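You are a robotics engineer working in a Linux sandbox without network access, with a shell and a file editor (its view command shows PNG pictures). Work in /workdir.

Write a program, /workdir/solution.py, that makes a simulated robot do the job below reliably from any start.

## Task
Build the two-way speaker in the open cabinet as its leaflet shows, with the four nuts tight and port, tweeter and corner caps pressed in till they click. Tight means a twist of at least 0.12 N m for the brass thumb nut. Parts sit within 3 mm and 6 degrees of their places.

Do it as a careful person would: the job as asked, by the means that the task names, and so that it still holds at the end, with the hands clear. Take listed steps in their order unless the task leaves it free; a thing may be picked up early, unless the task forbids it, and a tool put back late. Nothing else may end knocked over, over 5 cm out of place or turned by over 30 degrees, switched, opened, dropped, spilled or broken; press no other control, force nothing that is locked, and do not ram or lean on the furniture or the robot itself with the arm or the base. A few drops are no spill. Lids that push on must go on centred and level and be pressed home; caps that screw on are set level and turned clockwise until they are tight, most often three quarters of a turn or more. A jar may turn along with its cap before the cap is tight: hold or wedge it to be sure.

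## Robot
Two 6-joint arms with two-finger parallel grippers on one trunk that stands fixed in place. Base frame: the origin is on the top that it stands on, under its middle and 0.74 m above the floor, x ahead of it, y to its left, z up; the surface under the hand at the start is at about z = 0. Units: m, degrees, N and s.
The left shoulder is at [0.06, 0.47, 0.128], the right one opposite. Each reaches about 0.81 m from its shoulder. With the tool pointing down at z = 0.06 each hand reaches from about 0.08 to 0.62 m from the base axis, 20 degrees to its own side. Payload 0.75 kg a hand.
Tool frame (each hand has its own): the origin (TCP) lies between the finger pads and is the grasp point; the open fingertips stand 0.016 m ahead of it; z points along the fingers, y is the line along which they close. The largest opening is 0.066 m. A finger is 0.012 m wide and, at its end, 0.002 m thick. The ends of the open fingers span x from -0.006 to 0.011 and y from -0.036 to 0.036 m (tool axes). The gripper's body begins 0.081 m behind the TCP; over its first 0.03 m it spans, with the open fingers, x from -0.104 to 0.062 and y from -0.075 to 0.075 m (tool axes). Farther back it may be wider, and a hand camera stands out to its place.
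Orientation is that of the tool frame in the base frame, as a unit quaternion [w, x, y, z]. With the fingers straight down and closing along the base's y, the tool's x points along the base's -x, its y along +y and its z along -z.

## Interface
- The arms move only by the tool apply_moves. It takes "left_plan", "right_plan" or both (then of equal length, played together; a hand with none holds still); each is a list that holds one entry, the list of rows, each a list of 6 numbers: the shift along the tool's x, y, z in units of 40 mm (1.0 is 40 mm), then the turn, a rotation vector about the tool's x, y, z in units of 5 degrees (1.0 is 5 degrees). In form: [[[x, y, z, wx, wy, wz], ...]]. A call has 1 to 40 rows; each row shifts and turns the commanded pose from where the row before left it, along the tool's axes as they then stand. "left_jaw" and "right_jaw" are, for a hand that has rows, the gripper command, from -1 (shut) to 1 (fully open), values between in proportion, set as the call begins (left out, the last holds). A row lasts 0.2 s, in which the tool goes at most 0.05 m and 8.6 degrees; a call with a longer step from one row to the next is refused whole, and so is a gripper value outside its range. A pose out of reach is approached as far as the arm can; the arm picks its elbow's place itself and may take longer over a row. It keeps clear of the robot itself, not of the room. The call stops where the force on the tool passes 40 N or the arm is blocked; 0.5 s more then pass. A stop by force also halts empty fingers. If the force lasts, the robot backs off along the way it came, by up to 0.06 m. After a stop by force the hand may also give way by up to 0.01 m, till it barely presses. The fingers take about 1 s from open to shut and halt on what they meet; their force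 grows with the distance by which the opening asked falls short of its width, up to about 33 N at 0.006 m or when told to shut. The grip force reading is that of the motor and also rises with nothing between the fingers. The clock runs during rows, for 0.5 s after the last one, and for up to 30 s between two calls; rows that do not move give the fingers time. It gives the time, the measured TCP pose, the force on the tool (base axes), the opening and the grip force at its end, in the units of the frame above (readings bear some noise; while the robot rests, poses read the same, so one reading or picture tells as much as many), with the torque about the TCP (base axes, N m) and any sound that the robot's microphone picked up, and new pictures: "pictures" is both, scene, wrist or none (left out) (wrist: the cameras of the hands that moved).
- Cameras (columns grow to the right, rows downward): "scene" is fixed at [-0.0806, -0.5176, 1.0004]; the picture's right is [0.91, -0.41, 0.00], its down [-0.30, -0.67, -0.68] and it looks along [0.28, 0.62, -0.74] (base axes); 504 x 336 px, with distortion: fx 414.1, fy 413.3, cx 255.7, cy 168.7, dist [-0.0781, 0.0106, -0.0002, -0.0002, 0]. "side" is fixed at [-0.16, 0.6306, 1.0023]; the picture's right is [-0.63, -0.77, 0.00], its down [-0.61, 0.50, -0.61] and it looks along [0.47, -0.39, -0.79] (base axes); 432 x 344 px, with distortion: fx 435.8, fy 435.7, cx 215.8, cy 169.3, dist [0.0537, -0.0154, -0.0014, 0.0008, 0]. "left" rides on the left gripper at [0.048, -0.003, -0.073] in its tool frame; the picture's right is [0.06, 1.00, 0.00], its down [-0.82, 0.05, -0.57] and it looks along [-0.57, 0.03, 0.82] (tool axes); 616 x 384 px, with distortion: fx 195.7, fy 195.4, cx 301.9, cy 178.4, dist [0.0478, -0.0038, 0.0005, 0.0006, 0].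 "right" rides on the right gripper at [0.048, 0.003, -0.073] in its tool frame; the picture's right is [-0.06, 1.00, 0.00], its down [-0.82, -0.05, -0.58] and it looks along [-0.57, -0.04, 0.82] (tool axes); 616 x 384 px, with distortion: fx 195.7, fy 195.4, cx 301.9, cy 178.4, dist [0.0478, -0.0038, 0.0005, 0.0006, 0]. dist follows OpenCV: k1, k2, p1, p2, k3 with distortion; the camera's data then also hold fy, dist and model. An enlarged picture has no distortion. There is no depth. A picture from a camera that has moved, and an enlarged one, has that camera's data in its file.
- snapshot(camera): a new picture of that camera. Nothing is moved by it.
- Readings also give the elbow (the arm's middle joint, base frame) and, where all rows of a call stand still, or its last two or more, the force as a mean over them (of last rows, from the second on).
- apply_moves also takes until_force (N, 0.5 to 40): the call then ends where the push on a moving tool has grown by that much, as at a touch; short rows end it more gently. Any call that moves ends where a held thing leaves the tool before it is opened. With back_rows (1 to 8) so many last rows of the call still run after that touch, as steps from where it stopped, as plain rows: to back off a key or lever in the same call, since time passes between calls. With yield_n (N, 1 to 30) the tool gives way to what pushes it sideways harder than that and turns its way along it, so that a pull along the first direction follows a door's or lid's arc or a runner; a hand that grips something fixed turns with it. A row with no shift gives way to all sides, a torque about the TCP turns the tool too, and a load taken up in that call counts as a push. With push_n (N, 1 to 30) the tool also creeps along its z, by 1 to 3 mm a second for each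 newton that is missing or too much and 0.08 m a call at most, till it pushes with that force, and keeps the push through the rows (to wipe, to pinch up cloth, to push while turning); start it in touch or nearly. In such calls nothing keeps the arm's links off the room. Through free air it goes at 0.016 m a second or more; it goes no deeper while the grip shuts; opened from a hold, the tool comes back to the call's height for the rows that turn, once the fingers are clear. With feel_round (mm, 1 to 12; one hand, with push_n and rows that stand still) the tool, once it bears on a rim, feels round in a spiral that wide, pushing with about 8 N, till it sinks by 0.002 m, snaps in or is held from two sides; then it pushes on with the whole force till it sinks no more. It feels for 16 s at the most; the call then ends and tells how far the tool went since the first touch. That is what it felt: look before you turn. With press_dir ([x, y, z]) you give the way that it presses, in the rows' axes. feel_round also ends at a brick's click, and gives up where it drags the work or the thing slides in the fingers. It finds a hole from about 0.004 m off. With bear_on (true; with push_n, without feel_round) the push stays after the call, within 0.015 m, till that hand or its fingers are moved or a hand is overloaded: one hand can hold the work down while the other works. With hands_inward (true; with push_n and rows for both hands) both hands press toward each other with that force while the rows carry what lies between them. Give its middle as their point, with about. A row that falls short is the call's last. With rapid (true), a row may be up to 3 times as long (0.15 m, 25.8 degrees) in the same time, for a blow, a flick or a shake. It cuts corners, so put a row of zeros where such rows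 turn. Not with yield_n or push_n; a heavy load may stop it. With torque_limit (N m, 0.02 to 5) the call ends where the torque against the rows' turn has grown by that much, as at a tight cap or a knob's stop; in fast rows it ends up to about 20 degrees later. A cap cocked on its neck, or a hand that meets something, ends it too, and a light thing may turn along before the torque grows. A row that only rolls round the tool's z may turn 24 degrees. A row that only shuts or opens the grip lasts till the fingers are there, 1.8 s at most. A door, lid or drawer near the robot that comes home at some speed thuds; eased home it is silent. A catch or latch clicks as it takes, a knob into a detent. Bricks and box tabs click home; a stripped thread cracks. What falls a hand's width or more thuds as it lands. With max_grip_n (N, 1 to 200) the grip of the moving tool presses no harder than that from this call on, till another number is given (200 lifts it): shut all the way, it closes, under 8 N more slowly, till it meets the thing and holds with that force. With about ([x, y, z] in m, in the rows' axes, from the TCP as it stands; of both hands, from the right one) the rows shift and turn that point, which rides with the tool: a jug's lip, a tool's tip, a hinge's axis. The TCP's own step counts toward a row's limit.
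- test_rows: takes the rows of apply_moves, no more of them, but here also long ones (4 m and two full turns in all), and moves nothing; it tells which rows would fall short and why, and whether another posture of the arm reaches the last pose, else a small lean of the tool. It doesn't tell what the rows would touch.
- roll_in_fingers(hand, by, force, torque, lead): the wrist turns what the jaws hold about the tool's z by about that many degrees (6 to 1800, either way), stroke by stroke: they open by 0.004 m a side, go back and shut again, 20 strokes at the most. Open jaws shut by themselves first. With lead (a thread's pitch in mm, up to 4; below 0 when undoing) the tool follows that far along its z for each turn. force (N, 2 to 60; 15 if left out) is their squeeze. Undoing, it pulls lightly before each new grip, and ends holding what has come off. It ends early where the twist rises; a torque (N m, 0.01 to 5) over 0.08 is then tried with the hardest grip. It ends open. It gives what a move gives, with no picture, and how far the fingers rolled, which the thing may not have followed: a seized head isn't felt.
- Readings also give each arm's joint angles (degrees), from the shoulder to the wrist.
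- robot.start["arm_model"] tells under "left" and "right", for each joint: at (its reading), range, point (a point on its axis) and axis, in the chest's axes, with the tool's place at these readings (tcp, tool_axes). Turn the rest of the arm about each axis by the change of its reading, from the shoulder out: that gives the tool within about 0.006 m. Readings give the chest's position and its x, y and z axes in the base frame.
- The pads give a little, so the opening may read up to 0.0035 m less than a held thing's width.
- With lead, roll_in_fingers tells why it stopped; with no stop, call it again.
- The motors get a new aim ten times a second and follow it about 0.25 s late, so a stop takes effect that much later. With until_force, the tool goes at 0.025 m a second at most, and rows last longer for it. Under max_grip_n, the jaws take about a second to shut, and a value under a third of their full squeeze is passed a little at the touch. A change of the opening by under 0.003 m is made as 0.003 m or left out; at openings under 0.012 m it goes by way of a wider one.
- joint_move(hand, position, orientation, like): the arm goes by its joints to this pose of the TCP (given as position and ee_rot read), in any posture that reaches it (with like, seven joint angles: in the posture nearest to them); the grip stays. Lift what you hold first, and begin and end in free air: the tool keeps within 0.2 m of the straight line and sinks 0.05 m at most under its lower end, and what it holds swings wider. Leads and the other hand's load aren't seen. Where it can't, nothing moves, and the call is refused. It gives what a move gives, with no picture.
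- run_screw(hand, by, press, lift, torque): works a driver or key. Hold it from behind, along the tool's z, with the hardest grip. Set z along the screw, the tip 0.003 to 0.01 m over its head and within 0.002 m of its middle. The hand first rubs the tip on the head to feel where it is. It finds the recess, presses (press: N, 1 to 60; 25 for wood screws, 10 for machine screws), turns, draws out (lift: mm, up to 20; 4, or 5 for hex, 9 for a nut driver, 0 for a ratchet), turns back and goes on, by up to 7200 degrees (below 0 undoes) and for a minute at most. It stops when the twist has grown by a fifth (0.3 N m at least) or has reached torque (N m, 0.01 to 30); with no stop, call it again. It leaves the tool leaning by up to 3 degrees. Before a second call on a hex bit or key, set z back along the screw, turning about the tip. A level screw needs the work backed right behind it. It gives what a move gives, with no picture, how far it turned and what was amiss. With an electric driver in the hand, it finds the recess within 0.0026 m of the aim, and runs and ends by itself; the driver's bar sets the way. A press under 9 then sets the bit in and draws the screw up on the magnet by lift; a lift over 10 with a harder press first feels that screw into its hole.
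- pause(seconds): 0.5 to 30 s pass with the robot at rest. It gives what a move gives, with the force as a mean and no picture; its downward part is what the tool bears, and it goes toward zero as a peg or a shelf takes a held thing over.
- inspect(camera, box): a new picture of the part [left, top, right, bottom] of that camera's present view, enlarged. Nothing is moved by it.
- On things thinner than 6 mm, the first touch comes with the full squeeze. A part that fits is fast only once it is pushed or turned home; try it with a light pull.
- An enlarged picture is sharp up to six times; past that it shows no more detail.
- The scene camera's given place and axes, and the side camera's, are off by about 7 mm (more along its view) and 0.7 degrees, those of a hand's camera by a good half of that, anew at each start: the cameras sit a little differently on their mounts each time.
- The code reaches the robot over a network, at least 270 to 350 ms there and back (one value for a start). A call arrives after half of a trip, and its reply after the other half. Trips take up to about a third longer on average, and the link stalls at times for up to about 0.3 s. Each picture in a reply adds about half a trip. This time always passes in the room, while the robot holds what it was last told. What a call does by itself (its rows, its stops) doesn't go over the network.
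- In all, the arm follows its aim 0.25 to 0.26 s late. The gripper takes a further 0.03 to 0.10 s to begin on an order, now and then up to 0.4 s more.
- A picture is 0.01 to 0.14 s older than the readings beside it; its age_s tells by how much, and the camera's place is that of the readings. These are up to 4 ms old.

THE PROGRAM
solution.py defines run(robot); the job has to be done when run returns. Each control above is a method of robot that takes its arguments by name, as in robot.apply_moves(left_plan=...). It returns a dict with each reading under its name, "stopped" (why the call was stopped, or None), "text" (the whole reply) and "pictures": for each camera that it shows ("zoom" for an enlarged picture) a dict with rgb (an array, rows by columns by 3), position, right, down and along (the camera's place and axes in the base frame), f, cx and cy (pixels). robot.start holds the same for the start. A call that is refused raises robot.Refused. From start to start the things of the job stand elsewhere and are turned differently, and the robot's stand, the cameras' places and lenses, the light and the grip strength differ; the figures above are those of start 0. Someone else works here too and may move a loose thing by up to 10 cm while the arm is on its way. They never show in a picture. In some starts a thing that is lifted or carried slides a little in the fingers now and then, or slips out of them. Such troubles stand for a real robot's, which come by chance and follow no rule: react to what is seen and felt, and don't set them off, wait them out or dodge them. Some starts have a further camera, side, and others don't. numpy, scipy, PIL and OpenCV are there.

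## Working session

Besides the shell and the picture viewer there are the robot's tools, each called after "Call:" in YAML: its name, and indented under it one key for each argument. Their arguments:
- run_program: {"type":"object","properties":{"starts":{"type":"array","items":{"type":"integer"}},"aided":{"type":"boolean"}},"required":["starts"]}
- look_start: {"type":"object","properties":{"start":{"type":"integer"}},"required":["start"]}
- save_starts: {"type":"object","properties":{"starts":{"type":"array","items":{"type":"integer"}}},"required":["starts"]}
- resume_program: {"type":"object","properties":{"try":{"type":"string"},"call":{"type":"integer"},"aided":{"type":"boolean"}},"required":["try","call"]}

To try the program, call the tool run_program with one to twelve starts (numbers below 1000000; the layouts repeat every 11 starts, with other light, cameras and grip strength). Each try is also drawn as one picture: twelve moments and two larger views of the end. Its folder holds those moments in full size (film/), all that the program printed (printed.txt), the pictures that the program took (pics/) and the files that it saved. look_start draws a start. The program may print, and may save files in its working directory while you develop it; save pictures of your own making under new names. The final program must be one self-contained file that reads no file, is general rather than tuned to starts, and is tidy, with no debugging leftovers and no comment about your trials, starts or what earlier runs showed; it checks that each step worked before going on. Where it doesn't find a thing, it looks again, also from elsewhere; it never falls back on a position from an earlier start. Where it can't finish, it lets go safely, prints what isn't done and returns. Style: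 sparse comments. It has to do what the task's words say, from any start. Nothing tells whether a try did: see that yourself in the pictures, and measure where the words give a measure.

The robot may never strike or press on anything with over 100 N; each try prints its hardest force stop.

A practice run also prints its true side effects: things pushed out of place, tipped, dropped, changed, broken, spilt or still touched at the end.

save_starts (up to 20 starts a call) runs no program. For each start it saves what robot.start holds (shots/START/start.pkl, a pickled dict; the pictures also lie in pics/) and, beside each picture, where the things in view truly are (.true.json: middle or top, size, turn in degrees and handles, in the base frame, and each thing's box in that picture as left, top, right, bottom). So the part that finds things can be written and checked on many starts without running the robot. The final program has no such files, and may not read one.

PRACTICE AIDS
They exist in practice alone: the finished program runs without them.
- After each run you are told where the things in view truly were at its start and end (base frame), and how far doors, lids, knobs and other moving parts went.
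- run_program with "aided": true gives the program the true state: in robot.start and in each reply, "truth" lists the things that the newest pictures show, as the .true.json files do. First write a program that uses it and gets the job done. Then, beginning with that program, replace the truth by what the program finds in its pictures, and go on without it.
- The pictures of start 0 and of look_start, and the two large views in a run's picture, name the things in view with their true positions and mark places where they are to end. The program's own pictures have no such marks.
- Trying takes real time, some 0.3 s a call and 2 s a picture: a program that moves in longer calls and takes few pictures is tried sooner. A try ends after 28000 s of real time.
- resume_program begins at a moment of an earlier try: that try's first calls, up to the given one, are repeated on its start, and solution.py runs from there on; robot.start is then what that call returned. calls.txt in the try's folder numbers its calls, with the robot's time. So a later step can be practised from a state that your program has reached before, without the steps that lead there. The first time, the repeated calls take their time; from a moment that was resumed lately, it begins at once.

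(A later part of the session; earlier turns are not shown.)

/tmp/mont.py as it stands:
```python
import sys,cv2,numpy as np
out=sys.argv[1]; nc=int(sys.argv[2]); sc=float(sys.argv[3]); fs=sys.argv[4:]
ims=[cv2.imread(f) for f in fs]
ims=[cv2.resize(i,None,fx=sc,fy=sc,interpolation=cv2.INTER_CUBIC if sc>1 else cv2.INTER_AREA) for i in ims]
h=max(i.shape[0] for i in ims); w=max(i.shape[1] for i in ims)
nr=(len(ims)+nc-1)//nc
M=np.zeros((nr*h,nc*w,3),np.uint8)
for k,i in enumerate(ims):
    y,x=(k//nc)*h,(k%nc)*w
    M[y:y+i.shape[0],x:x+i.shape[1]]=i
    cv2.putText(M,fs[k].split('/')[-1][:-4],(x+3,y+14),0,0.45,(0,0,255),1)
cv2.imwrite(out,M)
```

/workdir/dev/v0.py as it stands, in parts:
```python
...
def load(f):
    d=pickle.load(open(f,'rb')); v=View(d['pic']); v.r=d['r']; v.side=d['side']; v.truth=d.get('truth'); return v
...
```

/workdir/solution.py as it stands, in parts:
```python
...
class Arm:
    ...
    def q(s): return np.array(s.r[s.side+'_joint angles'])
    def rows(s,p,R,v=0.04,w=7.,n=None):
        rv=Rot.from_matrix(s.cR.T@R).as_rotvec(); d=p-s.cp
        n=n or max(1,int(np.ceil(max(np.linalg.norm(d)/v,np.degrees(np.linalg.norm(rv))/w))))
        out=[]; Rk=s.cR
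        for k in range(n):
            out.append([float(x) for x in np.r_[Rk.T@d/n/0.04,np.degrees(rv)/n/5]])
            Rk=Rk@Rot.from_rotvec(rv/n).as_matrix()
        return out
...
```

View /tmp/m.png

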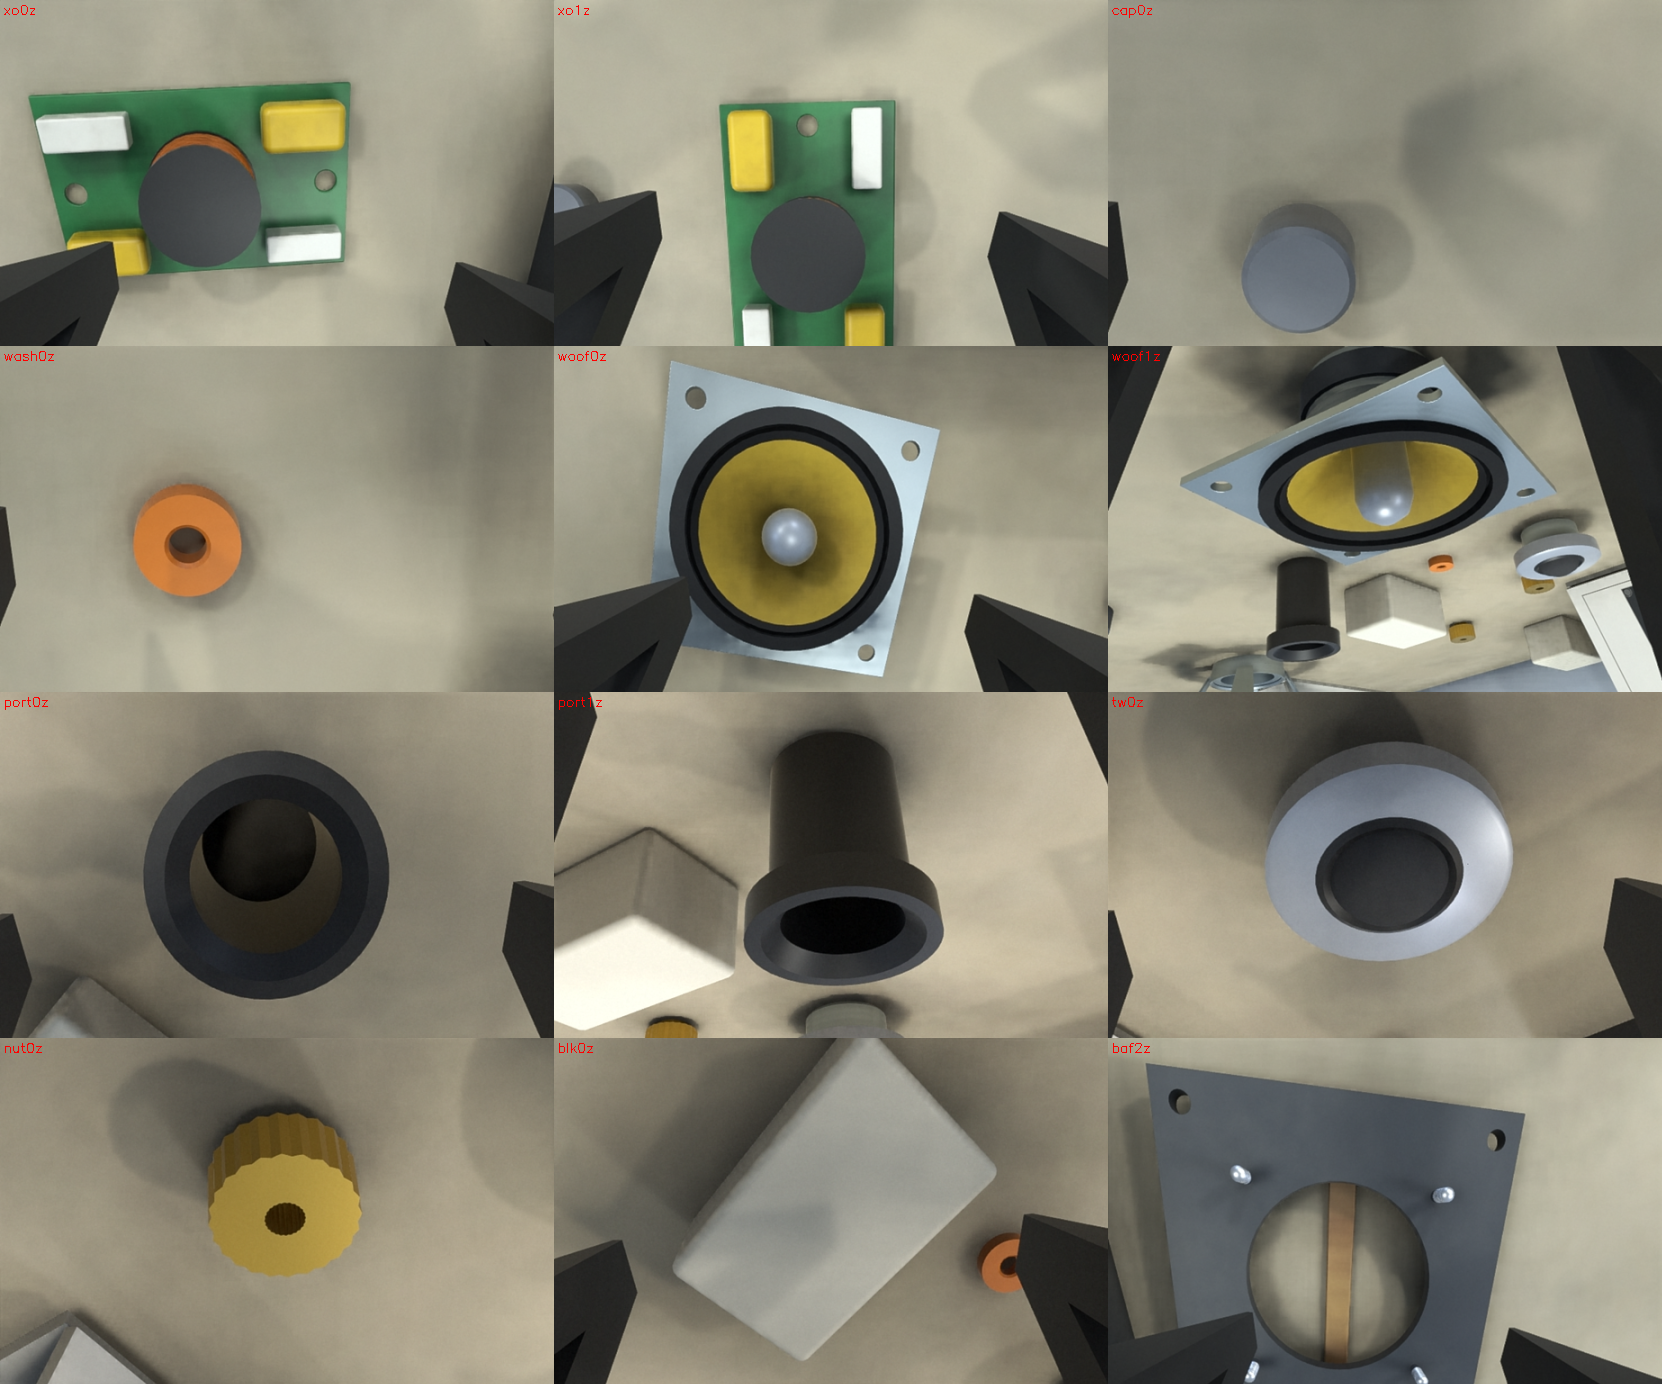

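```bash
cd /workdir; cat dev/e3.py; cd runs/006_start4; python3 /tmp/mont.py /tmp/m.png 3 0.9 f0.png f1.png f2.png f3.png f4.png k3.png; python3 - <<'E'
import pickle
d=pickle.load(open('k3.pkl','rb'))
print({k:v for k,v in d['pic'].items() if k!='rgb'}); print(d['r'])
E
```

```text
def run(robot):
    L=Arm(robot,'left'); Rr=Arm(robot,'right')
    rng=np.random.default_rng(1)
    C=[t for t in robot.start['truth'] if 'cabinet' in t['name']][0]; print(C); C=np.array(C['centre'])
    L.go([0.3,0.25,0.28],down(-40))
    n=0
    while n<45:
        yaw=rng.uniform(-200,100); 
        R=Rot.from_rotvec(np.radians(np.r_[rng.normal(size=2)*9,0])).as_matrix()@down(yaw,rng.uniform(0,25))
        d=rng.uniform(0.06,0.2)
        cam=np.r_[C[:2],0.08]+rng.normal(size=3)*[.02,.02,0]-(R@np.array([-.3,0,.95]))*(d+0.08)
        p=cam-R@np.array([.048,0,-.073])
        if p[2]<0.15 or p[0]>0.42: continue
        w=p-R[:,2]*0.2-np.array([.06,.47,.128])
        if np.linalg.norm(w)>0.58: continue
        r=robot.joint_move(hand='left',position=[float(x) for x in p],orientation=R2q(R),like=[40,10,0,80,0,90,0]) if 0 else None
        rv=Rot.from_matrix(R@L.cR.T).as_rotvec()
        y0=getattr(L,'yaw',-40)
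        if abs(yaw-y0)>120: L.go([C[0],C[1],0.22],down((yaw+y0)/2),quiet=True)
        L.yaw=yaw
        L.go(p,R,hold=2); L.pic(f'k{n}'); n+=1
    L.go([0.3,0.2,0.25],down(-40))
    L.go([0.25,0.06,0.2],down(0)); 
    Rr.go([0.25,-0.2,0.2],down(45)); Rr.go([0.25,-0.16,0.2],down(90,-50)); Rr.pic('g0'); Rr.pic('g0z',[200,60,410,280])
    L.go([0.25,0.06,0.2],down(-90),); Rr.pic('g1'); Rr.pic('g1z',[200,60,410,280])
    L.go(jaw=0.2,hold=6); Rr.pic('g2z',[200,60,410,280])
    L.go([0.25,0.06,0.2],down(90-180),jaw=-1,hold=6); Rr.pic('g3z',[200,60,410,280])
    for i,j in enumerate((-1,-.5,0,.5,1)):
        L.go(jaw=j,hold=6); L.pic(f'f{i}'); L.pic(f'f{i}z',[200,100,410,230]); print(L.r['left_opening'])
{'position': array([0.2979, 0.0958, 0.2644]), 'right': array([-0.5856,  0.7467,  0.3156]), 'down': array([0.7227, 0.3047, 0.6203]), 'along': array([ 0.367 ,  0.5914, -0.718 ]), 'f': 195.7, 'cx': 301.9, 'cy': 178.4, 'fy': 195.4, 'dist': array([ 0.0478, -0.0038,  0.0005,  0.0006,  0.    ]), 'model': 'radial', 'age_s': 0.02}
{'stopped': None, 'text': "time: 24.7\nleft_position: [0.3273, 0.1464, 0.2008]\nleft_ee_rot: [-0.01, -0.285, 0.944, 0.166]\nleft_ft_force: [-6.0, 9.0, -4.7]\nleft_mean force: [-5.94, 7.9, -4.24]\nleft_moment: [-0.15, -0.06, 0.03]\nleft_opening: 0.066\nleft_finger_force: 0.1\nleft_joint angles: [53.0, 25.4, 0.0, 61.5, -5.8, 111.4, 85.4]\nleft_elbow: [0.1699, 0.324, 0.3729]\nright_position: [0.3955, -0.4705, 0.2043]\nright_ee_rot: [-0.004, 0.0, 1.0, 0.001]\nright_ft_force: [1.0, -0.2, 1.8]\nright_mean force: [1.49, 0.65, 1.76]\nright_moment: [-0.02, 0.19, 0.02]\nright_opening: 0.066\nright_finger_force: 0.1\nright_joint angles: [-0.2, -4.0, 0.0, 99.2, 0.1, 85.4, -0.2]\nright_elbow: [0.099, -0.47, 0.4309]\nleft joints allow a turn about the tool's z of: [260.0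, -90.0]\nchest position: [-0.0001, -0.0, 0.1281]\nchest axes: [[1.0, 0.0, 0.0], [0.0, 1.0, 0.0], [0.0, 0.0, 1.0]]", 'time': 24.7, 'left_position': [0.3273, 0.1464, 0.2008], 'left_ee_rot': [-0.01, -0.285, 0.944, 0.166], 'left_ft_force': [-6.0, 9.0, -4.7], 'left_mean force': [-5.94, 7.9, -4.24], 'left_moment': [-0.15, -0.06, 0.03], 'left_opening': 0.066, 'left_finger_force': 0.1, 'left_joint angles': [53.0, 25.4, 0.0, 61.5, -5.8, 111.4, 85.4], 'left_elbow': [0.1699, 0.324, 0.3729], 'right_position': [0.3955, -0.4705, 0.2043], 'right_ee_rot': [-0.004, 0.0, 1.0, 0.001], 'right_ft_force': [1.0, -0.2, 1.8], 'right_mean force': [1.49, 0.65, 1.76], 'right_moment': [-0.02, 0.19, 0.02], 'right_opening': 0.066, 'right_finger_force': 0.1, 'right_joint angles': [-0.2, -4.0, 0.0, 99.2, 0.1, 85.4, -0.2], 'right_elbow': [0.099, -0.47, 0.4309], "left joints allow a turn about the tool's z of": [260.0, -90.0], 'chest position': [-0.0001, -0.0, 0.1281], 'chest axes': [[1.0, 0.0, 0.0], [0.0, 1.0, 0.0], [0.0, 0.0, 1.0]], 'truth': [{'name': 'open speaker cabinet', 'centre': [0.36, 0.19, 0.049], 'size': [0.14, 0.22, 0.097], 'yaw': -90.0, 'tilt': 0, 'foot_top_z': [0.0, 0.097]}, {'name': 'crossover board', 'centre': [0.161, 0.248, 0.013], 'size': [0.092, 0.056, 0.025], 'yaw': -158.0, 'tilt': 0, 'foot_top_z': [0.0, 0.025]}, {'name': 'wooden brace', 'centre': [0.455, 0.469, 0.015], 'size': [0.121, 0.012, 0.03], 'yaw': -8.0, 'tilt': 0, 'foot_top_z': [0.0, 0.03]}, {'name': 'damping block', 'centre': [0.181, 0.151, 0.015], 'size': [0.04, 0.064, 0.03], 'yaw': 109.0, 'tilt': 0, 'foot_top_z': [0.0, 0.03]}, {'name': 'damping block', 'centre': [0.617, -0.112, 0.015], 'size': [0.04, 0.064, 0.03], 'yaw': 161.0, 'tilt': 0, 'foot_top_z': [0.0, 0.03]}, {'name': 'speaker baffle', 'centre': [0.358, 0.349, 0.026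], 'size': [0.14, 0.22, 0.028], 'yaw': -89.0, 'tilt': 0, 'foot_top_z': [0.012, 0.04]}, {'name': 'square woofer', 'centre': [0.341, 0.039, 0.028], 'size': [0.094, 0.094, 0.056], 'yaw': 177.0, 'tilt': 0, 'foot_top_z': [0.0, 0.056]}, {'name': 'orange washer', 'centre': [0.266, -0.169, 0.003], 'size': [0.016, 0.016, 0.005], 'yaw': 6.0, 'tilt': 0, 'foot_top_z': [0.0, 0.005]}, {'name': 'orange washer', 'centre': [0.257, -0.104, 0.003], 'size': [0.016, 0.016, 0.005], 'yaw': 25.0, 'tilt': 0, 'foot_top_z': [0.0, 0.005]}, {'name': 'orange washer', 'centre': [0.263, 0.054, 0.003], 'size': [0.016, 0.016, 0.005], 'yaw': 153.0, 'tilt': 0, 'foot_top_z': [0.0, 0.005]}, {'name': 'orange washer', 'centre': [0.491, -0.075, 0.003], 'size': [0.016, 0.016, 0.005], 'yaw': 130.0, 'tilt': 0, 'foot_top_z': [0.0, 0.005]}, {'name': 'port tube', 'centre': [0.435, -0.127, 0.024], 'size': [0.042, 0.042, 0.048], 'yaw': 30.0, 'tilt': 0, 'foot_top_z': [0.0, 0.048]}, {'name': 'dome tweeter', 'centre': [0.186, 0.061, 0.014], 'size': [0.05, 0.05, 0.027], 'yaw': 168.0, 'tilt': 0, 'foot_top_z': [0.0, 0.027]}, {'name': 'brass thumb nut', 'centre': [0.43, 0.054, 0.006], 'size': [0.021, 0.021, 0.012], 'yaw': -122.0, 'tilt': 0, 'foot_top_z': [0.0, 0.012]}, {'name': 'grey corner cap', 'centre': [0.274, 0.515, 0.007], 'size': [0.018, 0.018, 0.013], 'yaw': -4.0, 'tilt': 0, 'foot_top_z': [0.0, 0.013]}, {'name': 'brass thumb nut', 'centre': [0.149, -0.15, 0.006], 'size': [0.021, 0.021, 0.012], 'yaw': 70.0, 'tilt': 0, 'foot_top_z': [0.0, 0.012]}]}
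```

View /tmp/m.png

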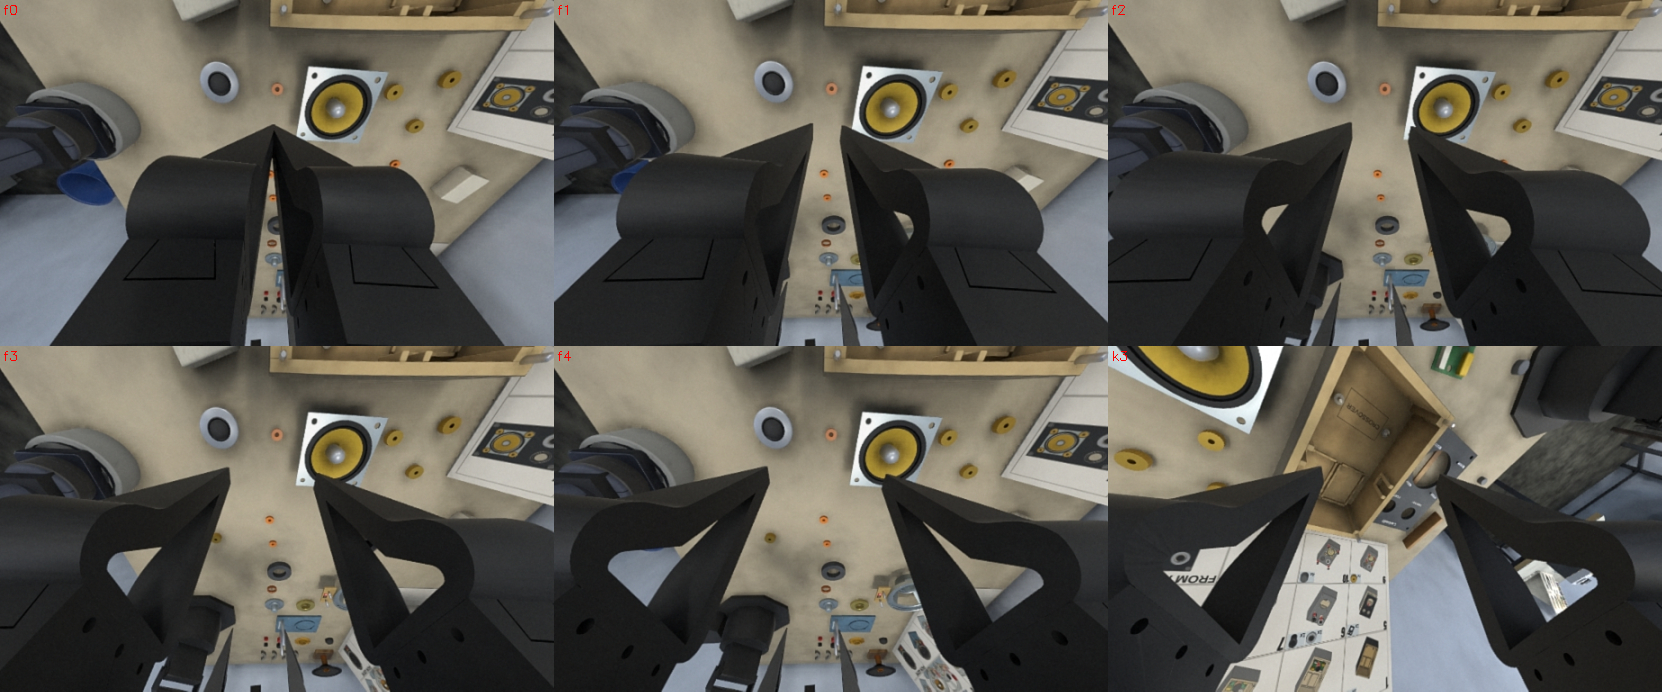

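```bash
mkdir -p /workdir/src; cd /workdir/src; cat > p0_geo.py <<'E'
"""Builds the two-way speaker. Lengths are in mm, angles in radians, poses are 4x4 matrices."""
import cv2
import numpy as np
from scipy.optimize import least_squares
from scipy.spatial.transform import Rotation

DEG = np.pi / 180
UP = np.array([0., 0., 1.])


class Trouble(Exception):
    """A step did not work."""


# ---------------------------------------------------------------- geometry

def rot(vector):
    return cv2.Rodrigues(np.array(vector, float))[0]


def rotvec(R):
    return Rotation.from_matrix(R).as_rotvec()


def turn(axis, angle):
    i, j = (axis + 1) % 3, (axis + 2) % 3
    R = np.eye(3)
    R[i, i] = R[j, j] = np.cos(angle)
    R[j, i] = np.sin(angle)
    R[i, j] = -R[j, i]
    return R


def pose(p=(0, 0, 0), R=None):
    T = np.eye(4)
    T[:3, 3] = p
    if R is not None:
        T[:3, :3] = R
    return T


def flat(x, y, z=0., yaw=0.):
    return pose((x, y, z), turn(2, yaw))


def inv(T):
    return pose(-T[:3, :3].T @ T[:3, 3], T[:3, :3].T)


def app(T, points):
    return np.asarray(points, float) @ T[:3, :3].T + T[:3, 3]


def shifted(T, by):
    return pose(T[:3, 3] + by, T[:3, :3])


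def nudged(T, step):
    """T moved by a shift and a turn along its own axes."""
    return T @ pose(step[:3], rot(step[3:]))


def gap(A, B):
    """The step that nudges A into B."""
    D = inv(A) @ B
    return np.r_[D[:3, 3], rotvec(D[:3, :3])]


def norm(v):
    return np.linalg.norm(v, axis=-1)


def unit(v):
    return v / (norm(v)[..., None] + 1e-12)


def wrap(angle, period=2 * np.pi):
    return (angle + period / 2) % period - period / 2


def yaw_of(T):
    return np.arctan2(T[1, 0] - T[0, 1], T[0, 0] + T[1, 1])


def tilt_of(T):
    return np.arccos(np.clip(T[2, 2], -1, 1))


def downward(yaw, pitch=0.):
    """Fingers down; the camera sits on the side opposite to yaw, and pitch swings the tips toward it."""
    return turn(2, yaw) @ np.diag([-1., 1., -1.]) @ turn(1, pitch)

E
cat > /workdir/dev/e4.py <<'E'
import pickle
def frames(q,m):
    R=turn(2,-m*q[0]); p0=np.array([60,470*m,128.]); A=[np.array([0,0,-m*1.]),R[:,1]]; P=[p0,p0]
    R=R@turn(1,q[1]); p=p0+R@[60,0,300]; A.append(R[:,1]); P.append(p)
    R=R@turn(1,q[2]); A.append(-m*R[:,2]); p=p+R@[0,0,300]; P.append(p)
    R=R@turn(2,-m*q[3]); A.append(R[:,1]); P.append(p)
    R=R@turn(1,q[4]); A.append(-m*R[:,2]); P.append(p)
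    R=R@turn(2,-m*q[5]); return pose(p+R[:,2]*200,R),np.array(A),np.array(P)
def ik(T,m):
    w=T[:3,3]-200*T[:3,2]-[60,470*m,128]; a=np.arctan2(w[1],w[0]); r=np.hypot(w[0],w[1]); L=np.hypot(60,300); al=np.arctan2(60,300)
    g=np.arccos((w@w-L*L-9e4)/(600*L)); q2=np.arctan2(r,w[2])-np.arctan2(300*np.sin(g),L+300*np.cos(g))-al
    M=(turn(2,a)@turn(1,q2+g+al)).T@T[:3,:3]
    return np.array([-m*a,q2,g+al,-m*np.arctan2(M[1,2],M[0,2]),np.arccos(M[2,2]),-m*np.arctan2(M[2,1],-M[2,0])])
def run(robot):
    log=[]; rng=np.random.default_rng(0)
    for side,m in(('left',1),('right',-1)):
        r=robot.start; qq=r[side+'_ee_rot']
        C=pose(np.array(r[side+'_position'])*1000,Rotation.from_quat([qq[1],qq[2],qq[3],qq[0]]).as_matrix()); qc=ik(C,m)
        def go(q,tag,n=None,hold=0):
            nonlocal C,qc
            n=n or int(max(1,np.abs(q-qc).max()/DEG/3.5+1)); rows=[]
            for k in range(n):
                T=frames(qc+(q-qc)*(k+1)/n,m)[0]; g=gap(C,T); rows.append([float(x) for x in np.r_[g[:3]/40,g[3:]/DEG/5]]); C=T
            rows+=[[0]*6]*hold
            r=robot.apply_moves(**{side+'_plan':[rows]}); qc=q
            log.append(dict(side=side,tag=tag,cmd=q,q=np.array(r[side+'_joint angles'])[[0,1,3,4,5,6]],p=r[side+'_position'],rot=r[side+'_ee_rot'],F=r.get(side+'_mean force',r[side+'_ft_force']),M=r[side+'_moment'],t=r['time'],stop=r['stopped']))
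            pickle.dump(log,open('lag.pkl','wb'))
        for i,(rr,z,pit,yaw) in enumerate([(330,170,0,0),(220,170,0,60),(430,170,0,-60),(520,150,0,120),(570,130,0,0),(450,280,15,0),(300,300,-15,30),(620,160,-30,0),(350,60,0,0),(250,50,0,-40),(500,50,0,0),(690,70,-42,0)][:12 if m>0 else 5]):
            a=-m*(0.55 if z>100 else 1.33)
            if i==8: go(ik(pose([60+350*np.cos(a),470*m+350*np.sin(a),200],downward(a)),m),'via')
            if z<100: z+=70
            T=pose([60+rr*np.cos(a),470*m+rr*np.sin(a),z],downward(a,pit*DEG)@turn(2,yaw*DEG)); q=ik(T,m)
            go(q,'arr',hold=2)
            for s in(np.array([1,-1,-1,1,1,1]),np.array([1,-1,1,-1,1,-1])):
                go(q+s*2.5*DEG,'out',2,0); go(q-s*0.5*DEG,'back',4,2); go(q+s*2.5*DEG,'fwd',4,2)
            if i in(0,3) and m>0:
                s=np.array([1,-1,1,-1,1,-1])
                for k in range(1,9): go(q+s*(2.5+.1*k)*DEG,'st+',1)
                for k in range(1,14): go(q+s*(3.3-.2*k)*DEG,'st-',1)
        go(ik(pose([300,470*m,260],downward(0)),m),'home')
E
cd /workdir; cat src/p0_geo.py dev/e4.py > solution.py
```

```text
(no output)
```

Call:
run_program:
  starts: [7,4,10,8,1,2]

```text
start 7: the program crashed; ended at 71 s after 43 calls; force stops 0; side effects: none; picture: runs/007_start7/film.png
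truly, at the start (base frame, m): open speaker cabinet middle [0.335, 0.198, 0.049], turned -89.0 degrees; crossover board middle [0.108, 0.225, 0.013], turned -178.0 degrees; wooden brace middle [0.448, 0.514, 0.015], turned -135.0 degrees; damping block middle [0.65, -0.077, 0.015], turned 93.0 degrees; damping block middle [0.441, -0.107, 0.015], turned -91.0 degrees; speaker baffle middle [0.336, 0.366, 0.026], turned -94.0 degrees; square woofer middle [0.248, 0.034, 0.028], turned 82.0 degrees; orange washer middle [0.093, 0.004, 0.003], turned -88.0 degrees; orange washer middle [0.423, -0.053, 0.003], turned -139.0 degrees; orange washer middle [0.486, 0.099, 0.003], turned 165.0 degrees; orange washer middle [0.151, 0.115, 0.003], turned 144.0 degrees; port tube middle [0.357, -0.113, 0.024], turned -92.0 degrees; dome tweeter middle [0.439, 0.018, 0.014], turned -104.0 degrees; brass thumb nut middle [0.559, -0.126, 0.006], turned 18.0 degrees; grey corner cap middle [0.119, 0.305, 0.007], turned -10.0 degrees; brass thumb nut middle [0.5, -0.023, 0.006], turned 180.0 degrees
truly, at the end (base frame, m): open speaker cabinet middle [0.335, 0.198, 0.049], turned -89.0 degrees; crossover board middle [0.108, 0.225, 0.013], turned -178.0 degrees; wooden brace middle [0.448, 0.514, 0.015], turned -135.0 degrees; damping block middle [0.65, -0.077, 0.015], turned 93.0 degrees; damping block middle [0.441, -0.107, 0.015], turned -91.0 degrees; speaker baffle middle [0.336, 0.366, 0.026], turned -94.0 degrees; square woofer middle [0.248, 0.034, 0.028], turned 82.0 degrees; orange washer middle [0.093, 0.004, 0.003], turned -88.0 degrees; orange washer middle [0.423, -0.053, 0.003], turned -139.0 degrees; orange washer middle [0.486, 0.099, 0.003], turned 165.0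 degrees; orange washer middle [0.151, 0.115, 0.003], turned 144.0 degrees; port tube middle [0.357, -0.113, 0.024], turned -92.0 degrees; dome tweeter middle [0.439, 0.018, 0.014], turned -104.0 degrees; brass thumb nut middle [0.559, -0.126, 0.006], turned 18.0 degrees; grey corner cap middle [0.119, 0.305, 0.007], turned -10.0 degrees; brass thumb nut middle [0.5, -0.023, 0.006], turned 180.0 degrees
Traceback (most recent call last):
  File "solution.py", line 125, in run
    go(q,'arr',hold=2)
    ~~^^^^^^^^^^^^^^^^
  File "solution.py", line 117, in go
    r=robot.apply_moves(**{side+'_plan':[rows]}); qc=q
Refused: the rows must be a list of 1 to 40 entries

start 4: the program crashed; ended at 72 s after 43 calls; force stops 0; side effects: none; picture: runs/007_start4/film.png
truly, at the start (base frame, m): open speaker cabinet middle [0.36, 0.19, 0.049], turned -90.0 degrees; crossover board middle [0.161, 0.248, 0.013], turned -158.0 degrees; wooden brace middle [0.455, 0.469, 0.015], turned -8.0 degrees; damping block middle [0.181, 0.151, 0.015], turned 109.0 degrees; damping block middle [0.617, -0.112, 0.015], turned 161.0 degrees; speaker baffle middle [0.358, 0.349, 0.026], turned -89.0 degrees; square woofer middle [0.341, 0.039, 0.028], turned 177.0 degrees; orange washer middle [0.266, -0.169, 0.003], turned 6.0 degrees; orange washer middle [0.257, -0.104, 0.003], turned 25.0 degrees; orange washer middle [0.263, 0.054, 0.003], turned 153.0 degrees; orange washer middle [0.491, -0.075, 0.003], turned 130.0 degrees; port tube middle [0.435, -0.127, 0.024], turned 30.0 degrees; dome tweeter middle [0.186, 0.061, 0.014], turned 168.0 degrees; brass thumb nut middle [0.43, 0.054, 0.006], turned -122.0 degrees; grey corner cap middle [0.274, 0.515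, 0.007], turned -4.0 degrees; brass thumb nut middle [0.149, -0.15, 0.006], turned 70.0 degrees
truly, at the end (base frame, m): open speaker cabinet middle [0.36, 0.19, 0.049], turned -90.0 degrees; crossover board middle [0.161, 0.248, 0.013], turned -158.0 degrees; wooden brace middle [0.455, 0.469, 0.015], turned -8.0 degrees; damping block middle [0.181, 0.151, 0.015], turned 109.0 degrees; damping block middle [0.617, -0.112, 0.015], turned 161.0 degrees; speaker baffle middle [0.358, 0.349, 0.026], turned -89.0 degrees; square woofer middle [0.341, 0.039, 0.028], turned 177.0 degrees; orange washer middle [0.266, -0.169, 0.003], turned 6.0 degrees; orange washer middle [0.257, -0.104, 0.003], turned 25.0 degrees; orange washer middle [0.263, 0.054, 0.003], turned 153.0 degrees; orange washer middle [0.491, -0.075, 0.003], turned 130.0 degrees; port tube middle [0.435, -0.127, 0.024], turned 30.0 degrees; dome tweeter middle [0.186, 0.061, 0.014], turned 168.0 degrees; brass thumb nut middle [0.43, 0.054, 0.006], turned -122.0 degrees; grey corner cap middle [0.274, 0.515, 0.007], turned -4.0 degrees; brass thumb nut middle [0.149, -0.15, 0.006], turned 70.0 degrees
Traceback (most recent call last):
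  File "solution.py", line 125, in run
    go(q,'arr',hold=2)
    ~~^^^^^^^^^^^^^^^^
  File "solution.py", line 117, in go
    r=robot.apply_moves(**{side+'_plan':[rows]}); qc=q
Refused: the rows must be a list of 1 to 40 entries

start 10: the program crashed; ended at 72 s after 43 calls; force stops 0; side effects: none; picture: runs/007_start10/film.png
truly, at the start (base frame, m): open speaker cabinet middle [0.378, 0.242, 0.049], turned -93.0 degrees; crossover board middle [0.101, 0.162, 0.013], turned -27.0 degrees; wooden brace middle [0.494, 0.545, 0.015], turned 156.0 degrees; damping block middle [0.479, 0.124, 0.015], turned -98.0 degrees; damping block middle [0.49, 0.05, 0.015], turned -90.0 degrees; speaker baffle middle [0.369, 0.422, 0.026], turned -91.0 degrees; square woofer middle [0.374, 0.097, 0.028], turned -83.0 degrees; orange washer middle [0.287, 0.037, 0.003], turned 67.0 degrees; orange washer middle [0.372, -0.127, 0.003], turned 143.0 degrees; orange washer middle [0.265, -0.105, 0.003], turned 96.0 degrees; orange washer middle [0.396, 0.015, 0.003], turned -135.0 degrees; port tube middle [0.479, -0.017, 0.024], turned 53.0 degrees; dome tweeter middle [0.155, -0.14, 0.014], turned -126.0 degrees; brass thumb nut middle [0.179, 0.357, 0.006], turned 52.0 degrees; grey corner cap middle [0.208, 0.273, 0.007], turned 106.0 degrees; brass thumb nut middle [0.272, 0.138, 0.006], turned 95.0 degrees
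truly, at the end (base frame, m): open speaker cabinet middle [0.378, 0.242, 0.049], turned -93.0 degrees; crossover board middle [0.101, 0.162, 0.013], turned -27.0 degrees; wooden brace middle [0.494, 0.545, 0.015], turned 156.0 degrees; damping block middle [0.479, 0.124, 0.015], turned -98.0 degrees; damping block middle [0.49, 0.05, 0.015], turned -90.0 degrees; speaker baffle middle [0.369, 0.422, 0.026], turned -91.0 degrees; square woofer middle [0.374, 0.097, 0.028], turned -83.0 degrees; orange washer middle [0.287, 0.037, 0.003], turned 67.0 degrees; orange washer middle [0.372, -0.127, 0.003], turned 143.0 degrees; orange washer middle [0.265, -0.105, 0.003], turned 96.0 degrees; orange washer middle [0.396, 0.015, 0.003], turned -135.0 degrees; port tube middle [0.479, -0.017, 0.024], turned 53.0 degrees; dome tweeter middle [0.155, -0.14, 0.014], turned -126.0 degrees; brass thumb nut middle [0.179, 0.357, 0.006], turned 52.0 degrees; grey corner cap middle [0.208, 0.273, 0.007], turned 106.0 degrees; brass thumb nut middle [0.272, 0.138, 0.006], turned 95.0 degrees
Traceback (most recent call last):
  File "solution.py", line 125, in run
    go(q,'arr',hold=2)
    ~~^^^^^^^^^^^^^^^^
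  File "solution.py", line 117, in go
    r=robot.apply_moves(**{side+'_plan':[rows]}); qc=q
Refused: the rows must be a list of 1 to 40 entries

start 8: the program crashed; ended at 70 s after 43 calls; force stops 0; side effects: none; picture: runs/007_start8/film.png
truly, at the start (base frame, m): open speaker cabinet middle [0.318, 0.188, 0.049], turned 92.0 degrees; crossover board middle [0.357, -0.172, 0.013], turned 3.0 degrees; wooden brace middle [0.089, 0.258, 0.015], turned 80.0 degrees; damping block middle [0.481, 0.072, 0.015], turned -87.0 degrees; damping block middle [0.494, -0.007, 0.015], turned -108.0 degrees; speaker baffle middle [0.361, 0.401, 0.025], turned -6.0 degrees; square woofer middle [0.357, 0.022, 0.028], turned -91.0 degrees; orange washer middle [0.122, -0.031, 0.003], turned -177.0 degrees; orange washer middle [0.201, 0.017, 0.003], turned -56.0 degrees; orange washer middle [0.135, 0.065, 0.003], turned -159.0 degrees; orange washer middle [0.206, -0.054, 0.003], turned -157.0 degrees; port tube middle [0.336, -0.085, 0.024], turned -63.0 degrees; dome tweeter middle [0.523, -0.119, 0.014], turned -79.0 degrees; brass thumb nut middle [0.087, 0.026, 0.006], turned 155.0 degrees; grey corner cap middle [0.244, 0.472, 0.007], turned -110.0 degrees; brass thumb nut middle [0.506, 0.127, 0.006], turned -142.0 degrees
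truly, at the end (base frame, m): open speaker cabinet middle [0.318, 0.188, 0.049], turned 92.0 degrees; crossover board middle [0.357, -0.172, 0.013], turned 3.0 degrees; wooden brace middle [0.089, 0.258, 0.015], turned 80.0 degrees; damping block middle [0.481, 0.072, 0.015], turned -87.0 degrees; damping block middle [0.494, -0.007, 0.015], turned -108.0 degrees; speaker baffle middle [0.361, 0.401, 0.025], turned -6.0 degrees; square woofer middle [0.357, 0.022, 0.028], turned -91.0 degrees; orange washer middle [0.122, -0.031, 0.003], turned -177.0 degrees; orange washer middle [0.201, 0.017, 0.003], turned -56.0 degrees; orange washer middle [0.135, 0.065, 0.003], turned -159.0 degrees; orange washer middle [0.206, -0.054, 0.003], turned -157.0 degrees; port tube middle [0.336, -0.085, 0.024], turned -63.0 degrees; dome tweeter middle [0.523, -0.119, 0.014], turned -79.0 degrees; brass thumb nut middle [0.087, 0.026, 0.006], turned 155.0 degrees; grey corner cap middle [0.244, 0.472, 0.007], turned -110.0 degrees; brass thumb nut middle [0.506, 0.127, 0.006], turned -142.0 degrees
Traceback (most recent call last):
  File "solution.py", line 125, in run
    go(q,'arr',hold=2)
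    ~~^^^^^^^^^^^^^^^^
  File "solution.py", line 117, in go
    r=robot.apply_moves(**{side+'_plan':[rows]}); qc=q
Refused: the rows must be a list of 1 to 40 entries

start 1: the program crashed; ended at 71 s after 43 calls; force stops 0; side effects: none; picture: runs/007_start1/film.png
truly, at the start (base frame, m): open speaker cabinet middle [0.24, 0.206, 0.049], turned 93.0 degrees; crossover board middle [0.255, 0.019, 0.013], turned -94.0 degrees; wooden brace middle [0.488, 0.292, 0.015], turned 71.0 degrees; damping block middle [0.491, 0.172, 0.015], turned -7.0 degrees; damping block middle [0.274, -0.098, 0.015], turned -74.0 degrees; speaker baffle middle [0.245, 0.438, 0.026], turned 176.0 degrees; square woofer middle [0.357, 0.036, 0.028], turned -90.0 degrees; orange washer middle [0.523, -0.165, 0.003], turned 76.0 degrees; orange washer middle [0.192, 0.029, 0.003], turned -102.0 degrees; orange washer middle [0.461, -0.099, 0.003], turned -127.0 degrees; orange washer middle [0.195, -0.09, 0.003], turned 52.0 degrees; port tube middle [0.617, -0.078, 0.024], turned 8.0 degrees; dome tweeter middle [0.38, -0.129, 0.014], turned -141.0 degrees; brass thumb nut middle [0.518, -0.117, 0.006], turned 24.0 degrees; grey corner cap middle [0.384, 0.249, 0.007], turned -146.0 degrees; brass thumb nut middle [0.406, 0.12, 0.006], turned 42.0 degrees
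truly, at the end (base frame, m): open speaker cabinet middle [0.24, 0.206, 0.049], turned 93.0 degrees; crossover board middle [0.255, 0.019, 0.013], turned -94.0 degrees; wooden brace middle [0.488, 0.292, 0.015], turned 71.0 degrees; damping block middle [0.491, 0.172, 0.015], turned -7.0 degrees; damping block middle [0.274, -0.098, 0.015], turned -74.0 degrees; speaker baffle middle [0.245, 0.438, 0.026], turned 176.0 degrees; square woofer middle [0.357, 0.036, 0.028], turned -90.0 degrees; orange washer middle [0.523, -0.165, 0.003], turned 76.0 degrees; orange washer middle [0.192, 0.029, 0.003], turned -102.0 degrees; orange washer middle [0.461, -0.099, 0.003], turned -127.0 degrees; orange washer middle [0.195, -0.09, 0.003], turned 52.0 degrees; port tube middle [0.617, -0.078, 0.024], turned 8.0 degrees; dome tweeter middle [0.38, -0.129, 0.014], turned -141.0 degrees; brass thumb nut middle [0.518, -0.117, 0.006], turned 24.0 degrees; grey corner cap middle [0.384, 0.249, 0.007], turned -146.0 degrees; brass thumb nut middle [0.406, 0.12, 0.006], turned 42.0 degrees
Traceback (most recent call last):
  File "solution.py", line 125, in run
    go(q,'arr',hold=2)
    ~~^^^^^^^^^^^^^^^^
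  File "solution.py", line 117, in go
    r=robot.apply_moves(**{side+'_plan':[rows]}); qc=q
Refused: the rows must be a list of 1 to 40 entries

start 2: the program crashed; ended at 71 s after 43 calls; force stops 0; side effects: none; picture: runs/007_start2/film.png
truly, at the start (base frame, m): open speaker cabinet middle [0.35, 0.198, 0.049], turned -90.0 degrees; crossover board middle [0.124, -0.151, 0.013], turned 4.0 degrees; wooden brace middle [0.295, 0.49, 0.015], turned 171.0 degrees; damping block middle [0.611, -0.114, 0.015], turned -157.0 degrees; damping block middle [0.485, 0.053, 0.015], turned -95.0 degrees; speaker baffle middle [0.325, 0.366, 0.026], turned -96.0 degrees; square woofer middle [0.335, 0.045, 0.028], turned -54.0 degrees; orange washer middle [0.241, 0.097, 0.003], turned -31.0 degrees; orange washer middle [0.469, 0.003, 0.003], turned 84.0 degrees; orange washer middle [0.254, -0.165, 0.003], turned -127.0 degrees; orange washer middle [0.488, -0.18, 0.003], turned 66.0 degrees; port tube middle [0.363, -0.18, 0.024], turned -68.0 degrees; dome tweeter middle [0.216, -0.082, 0.014], turned -93.0 degrees; brass thumb nut middle [0.462, -0.101, 0.006], turned -41.0 degrees; grey corner cap middle [0.503, 0.388, 0.007], turned -158.0 degrees; brass thumb nut middle [0.326, -0.066, 0.006], turned -162.0 degrees
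truly, at the end (base frame, m): open speaker cabinet middle [0.35, 0.198, 0.049], turned -90.0 degrees; crossover board middle [0.124, -0.151, 0.013], turned 4.0 degrees; wooden brace middle [0.295, 0.49, 0.015], turned 171.0 degrees; damping block middle [0.611, -0.114, 0.015], turned -157.0 degrees; damping block middle [0.485, 0.053, 0.015], turned -95.0 degrees; speaker baffle middle [0.325, 0.366, 0.026], turned -96.0 degrees; square woofer middle [0.335, 0.045, 0.028], turned -54.0 degrees; orange washer middle [0.241, 0.097, 0.003], turned -31.0 degrees; orange washer middle [0.469, 0.003, 0.003], turned 84.0 degrees; orange washer middle [0.254, -0.165, 0.003], turned -127.0 degrees; orange washer middle [0.488, -0.18, 0.003], turned 66.0 degrees; port tube middle [0.363, -0.18, 0.024], turned -68.0 degrees; dome tweeter middle [0.216, -0.082, 0.014], turned -93.0 degrees; brass thumb nut middle [0.462, -0.101, 0.006], turned -41.0 degrees; grey corner cap middle [0.503, 0.388, 0.007], turned -158.0 degrees; brass thumb nut middle [0.326, -0.066, 0.006], turned -162.0 degrees
Traceback (most recent call last):
  File "solution.py", line 125, in run
    go(q,'arr',hold=2)
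    ~~^^^^^^^^^^^^^^^^
  File "solution.py", line 117, in go
    r=robot.apply_moves(**{side+'_plan':[rows]}); qc=q
Refused: the rows must be a list of 1 to 40 entries
```

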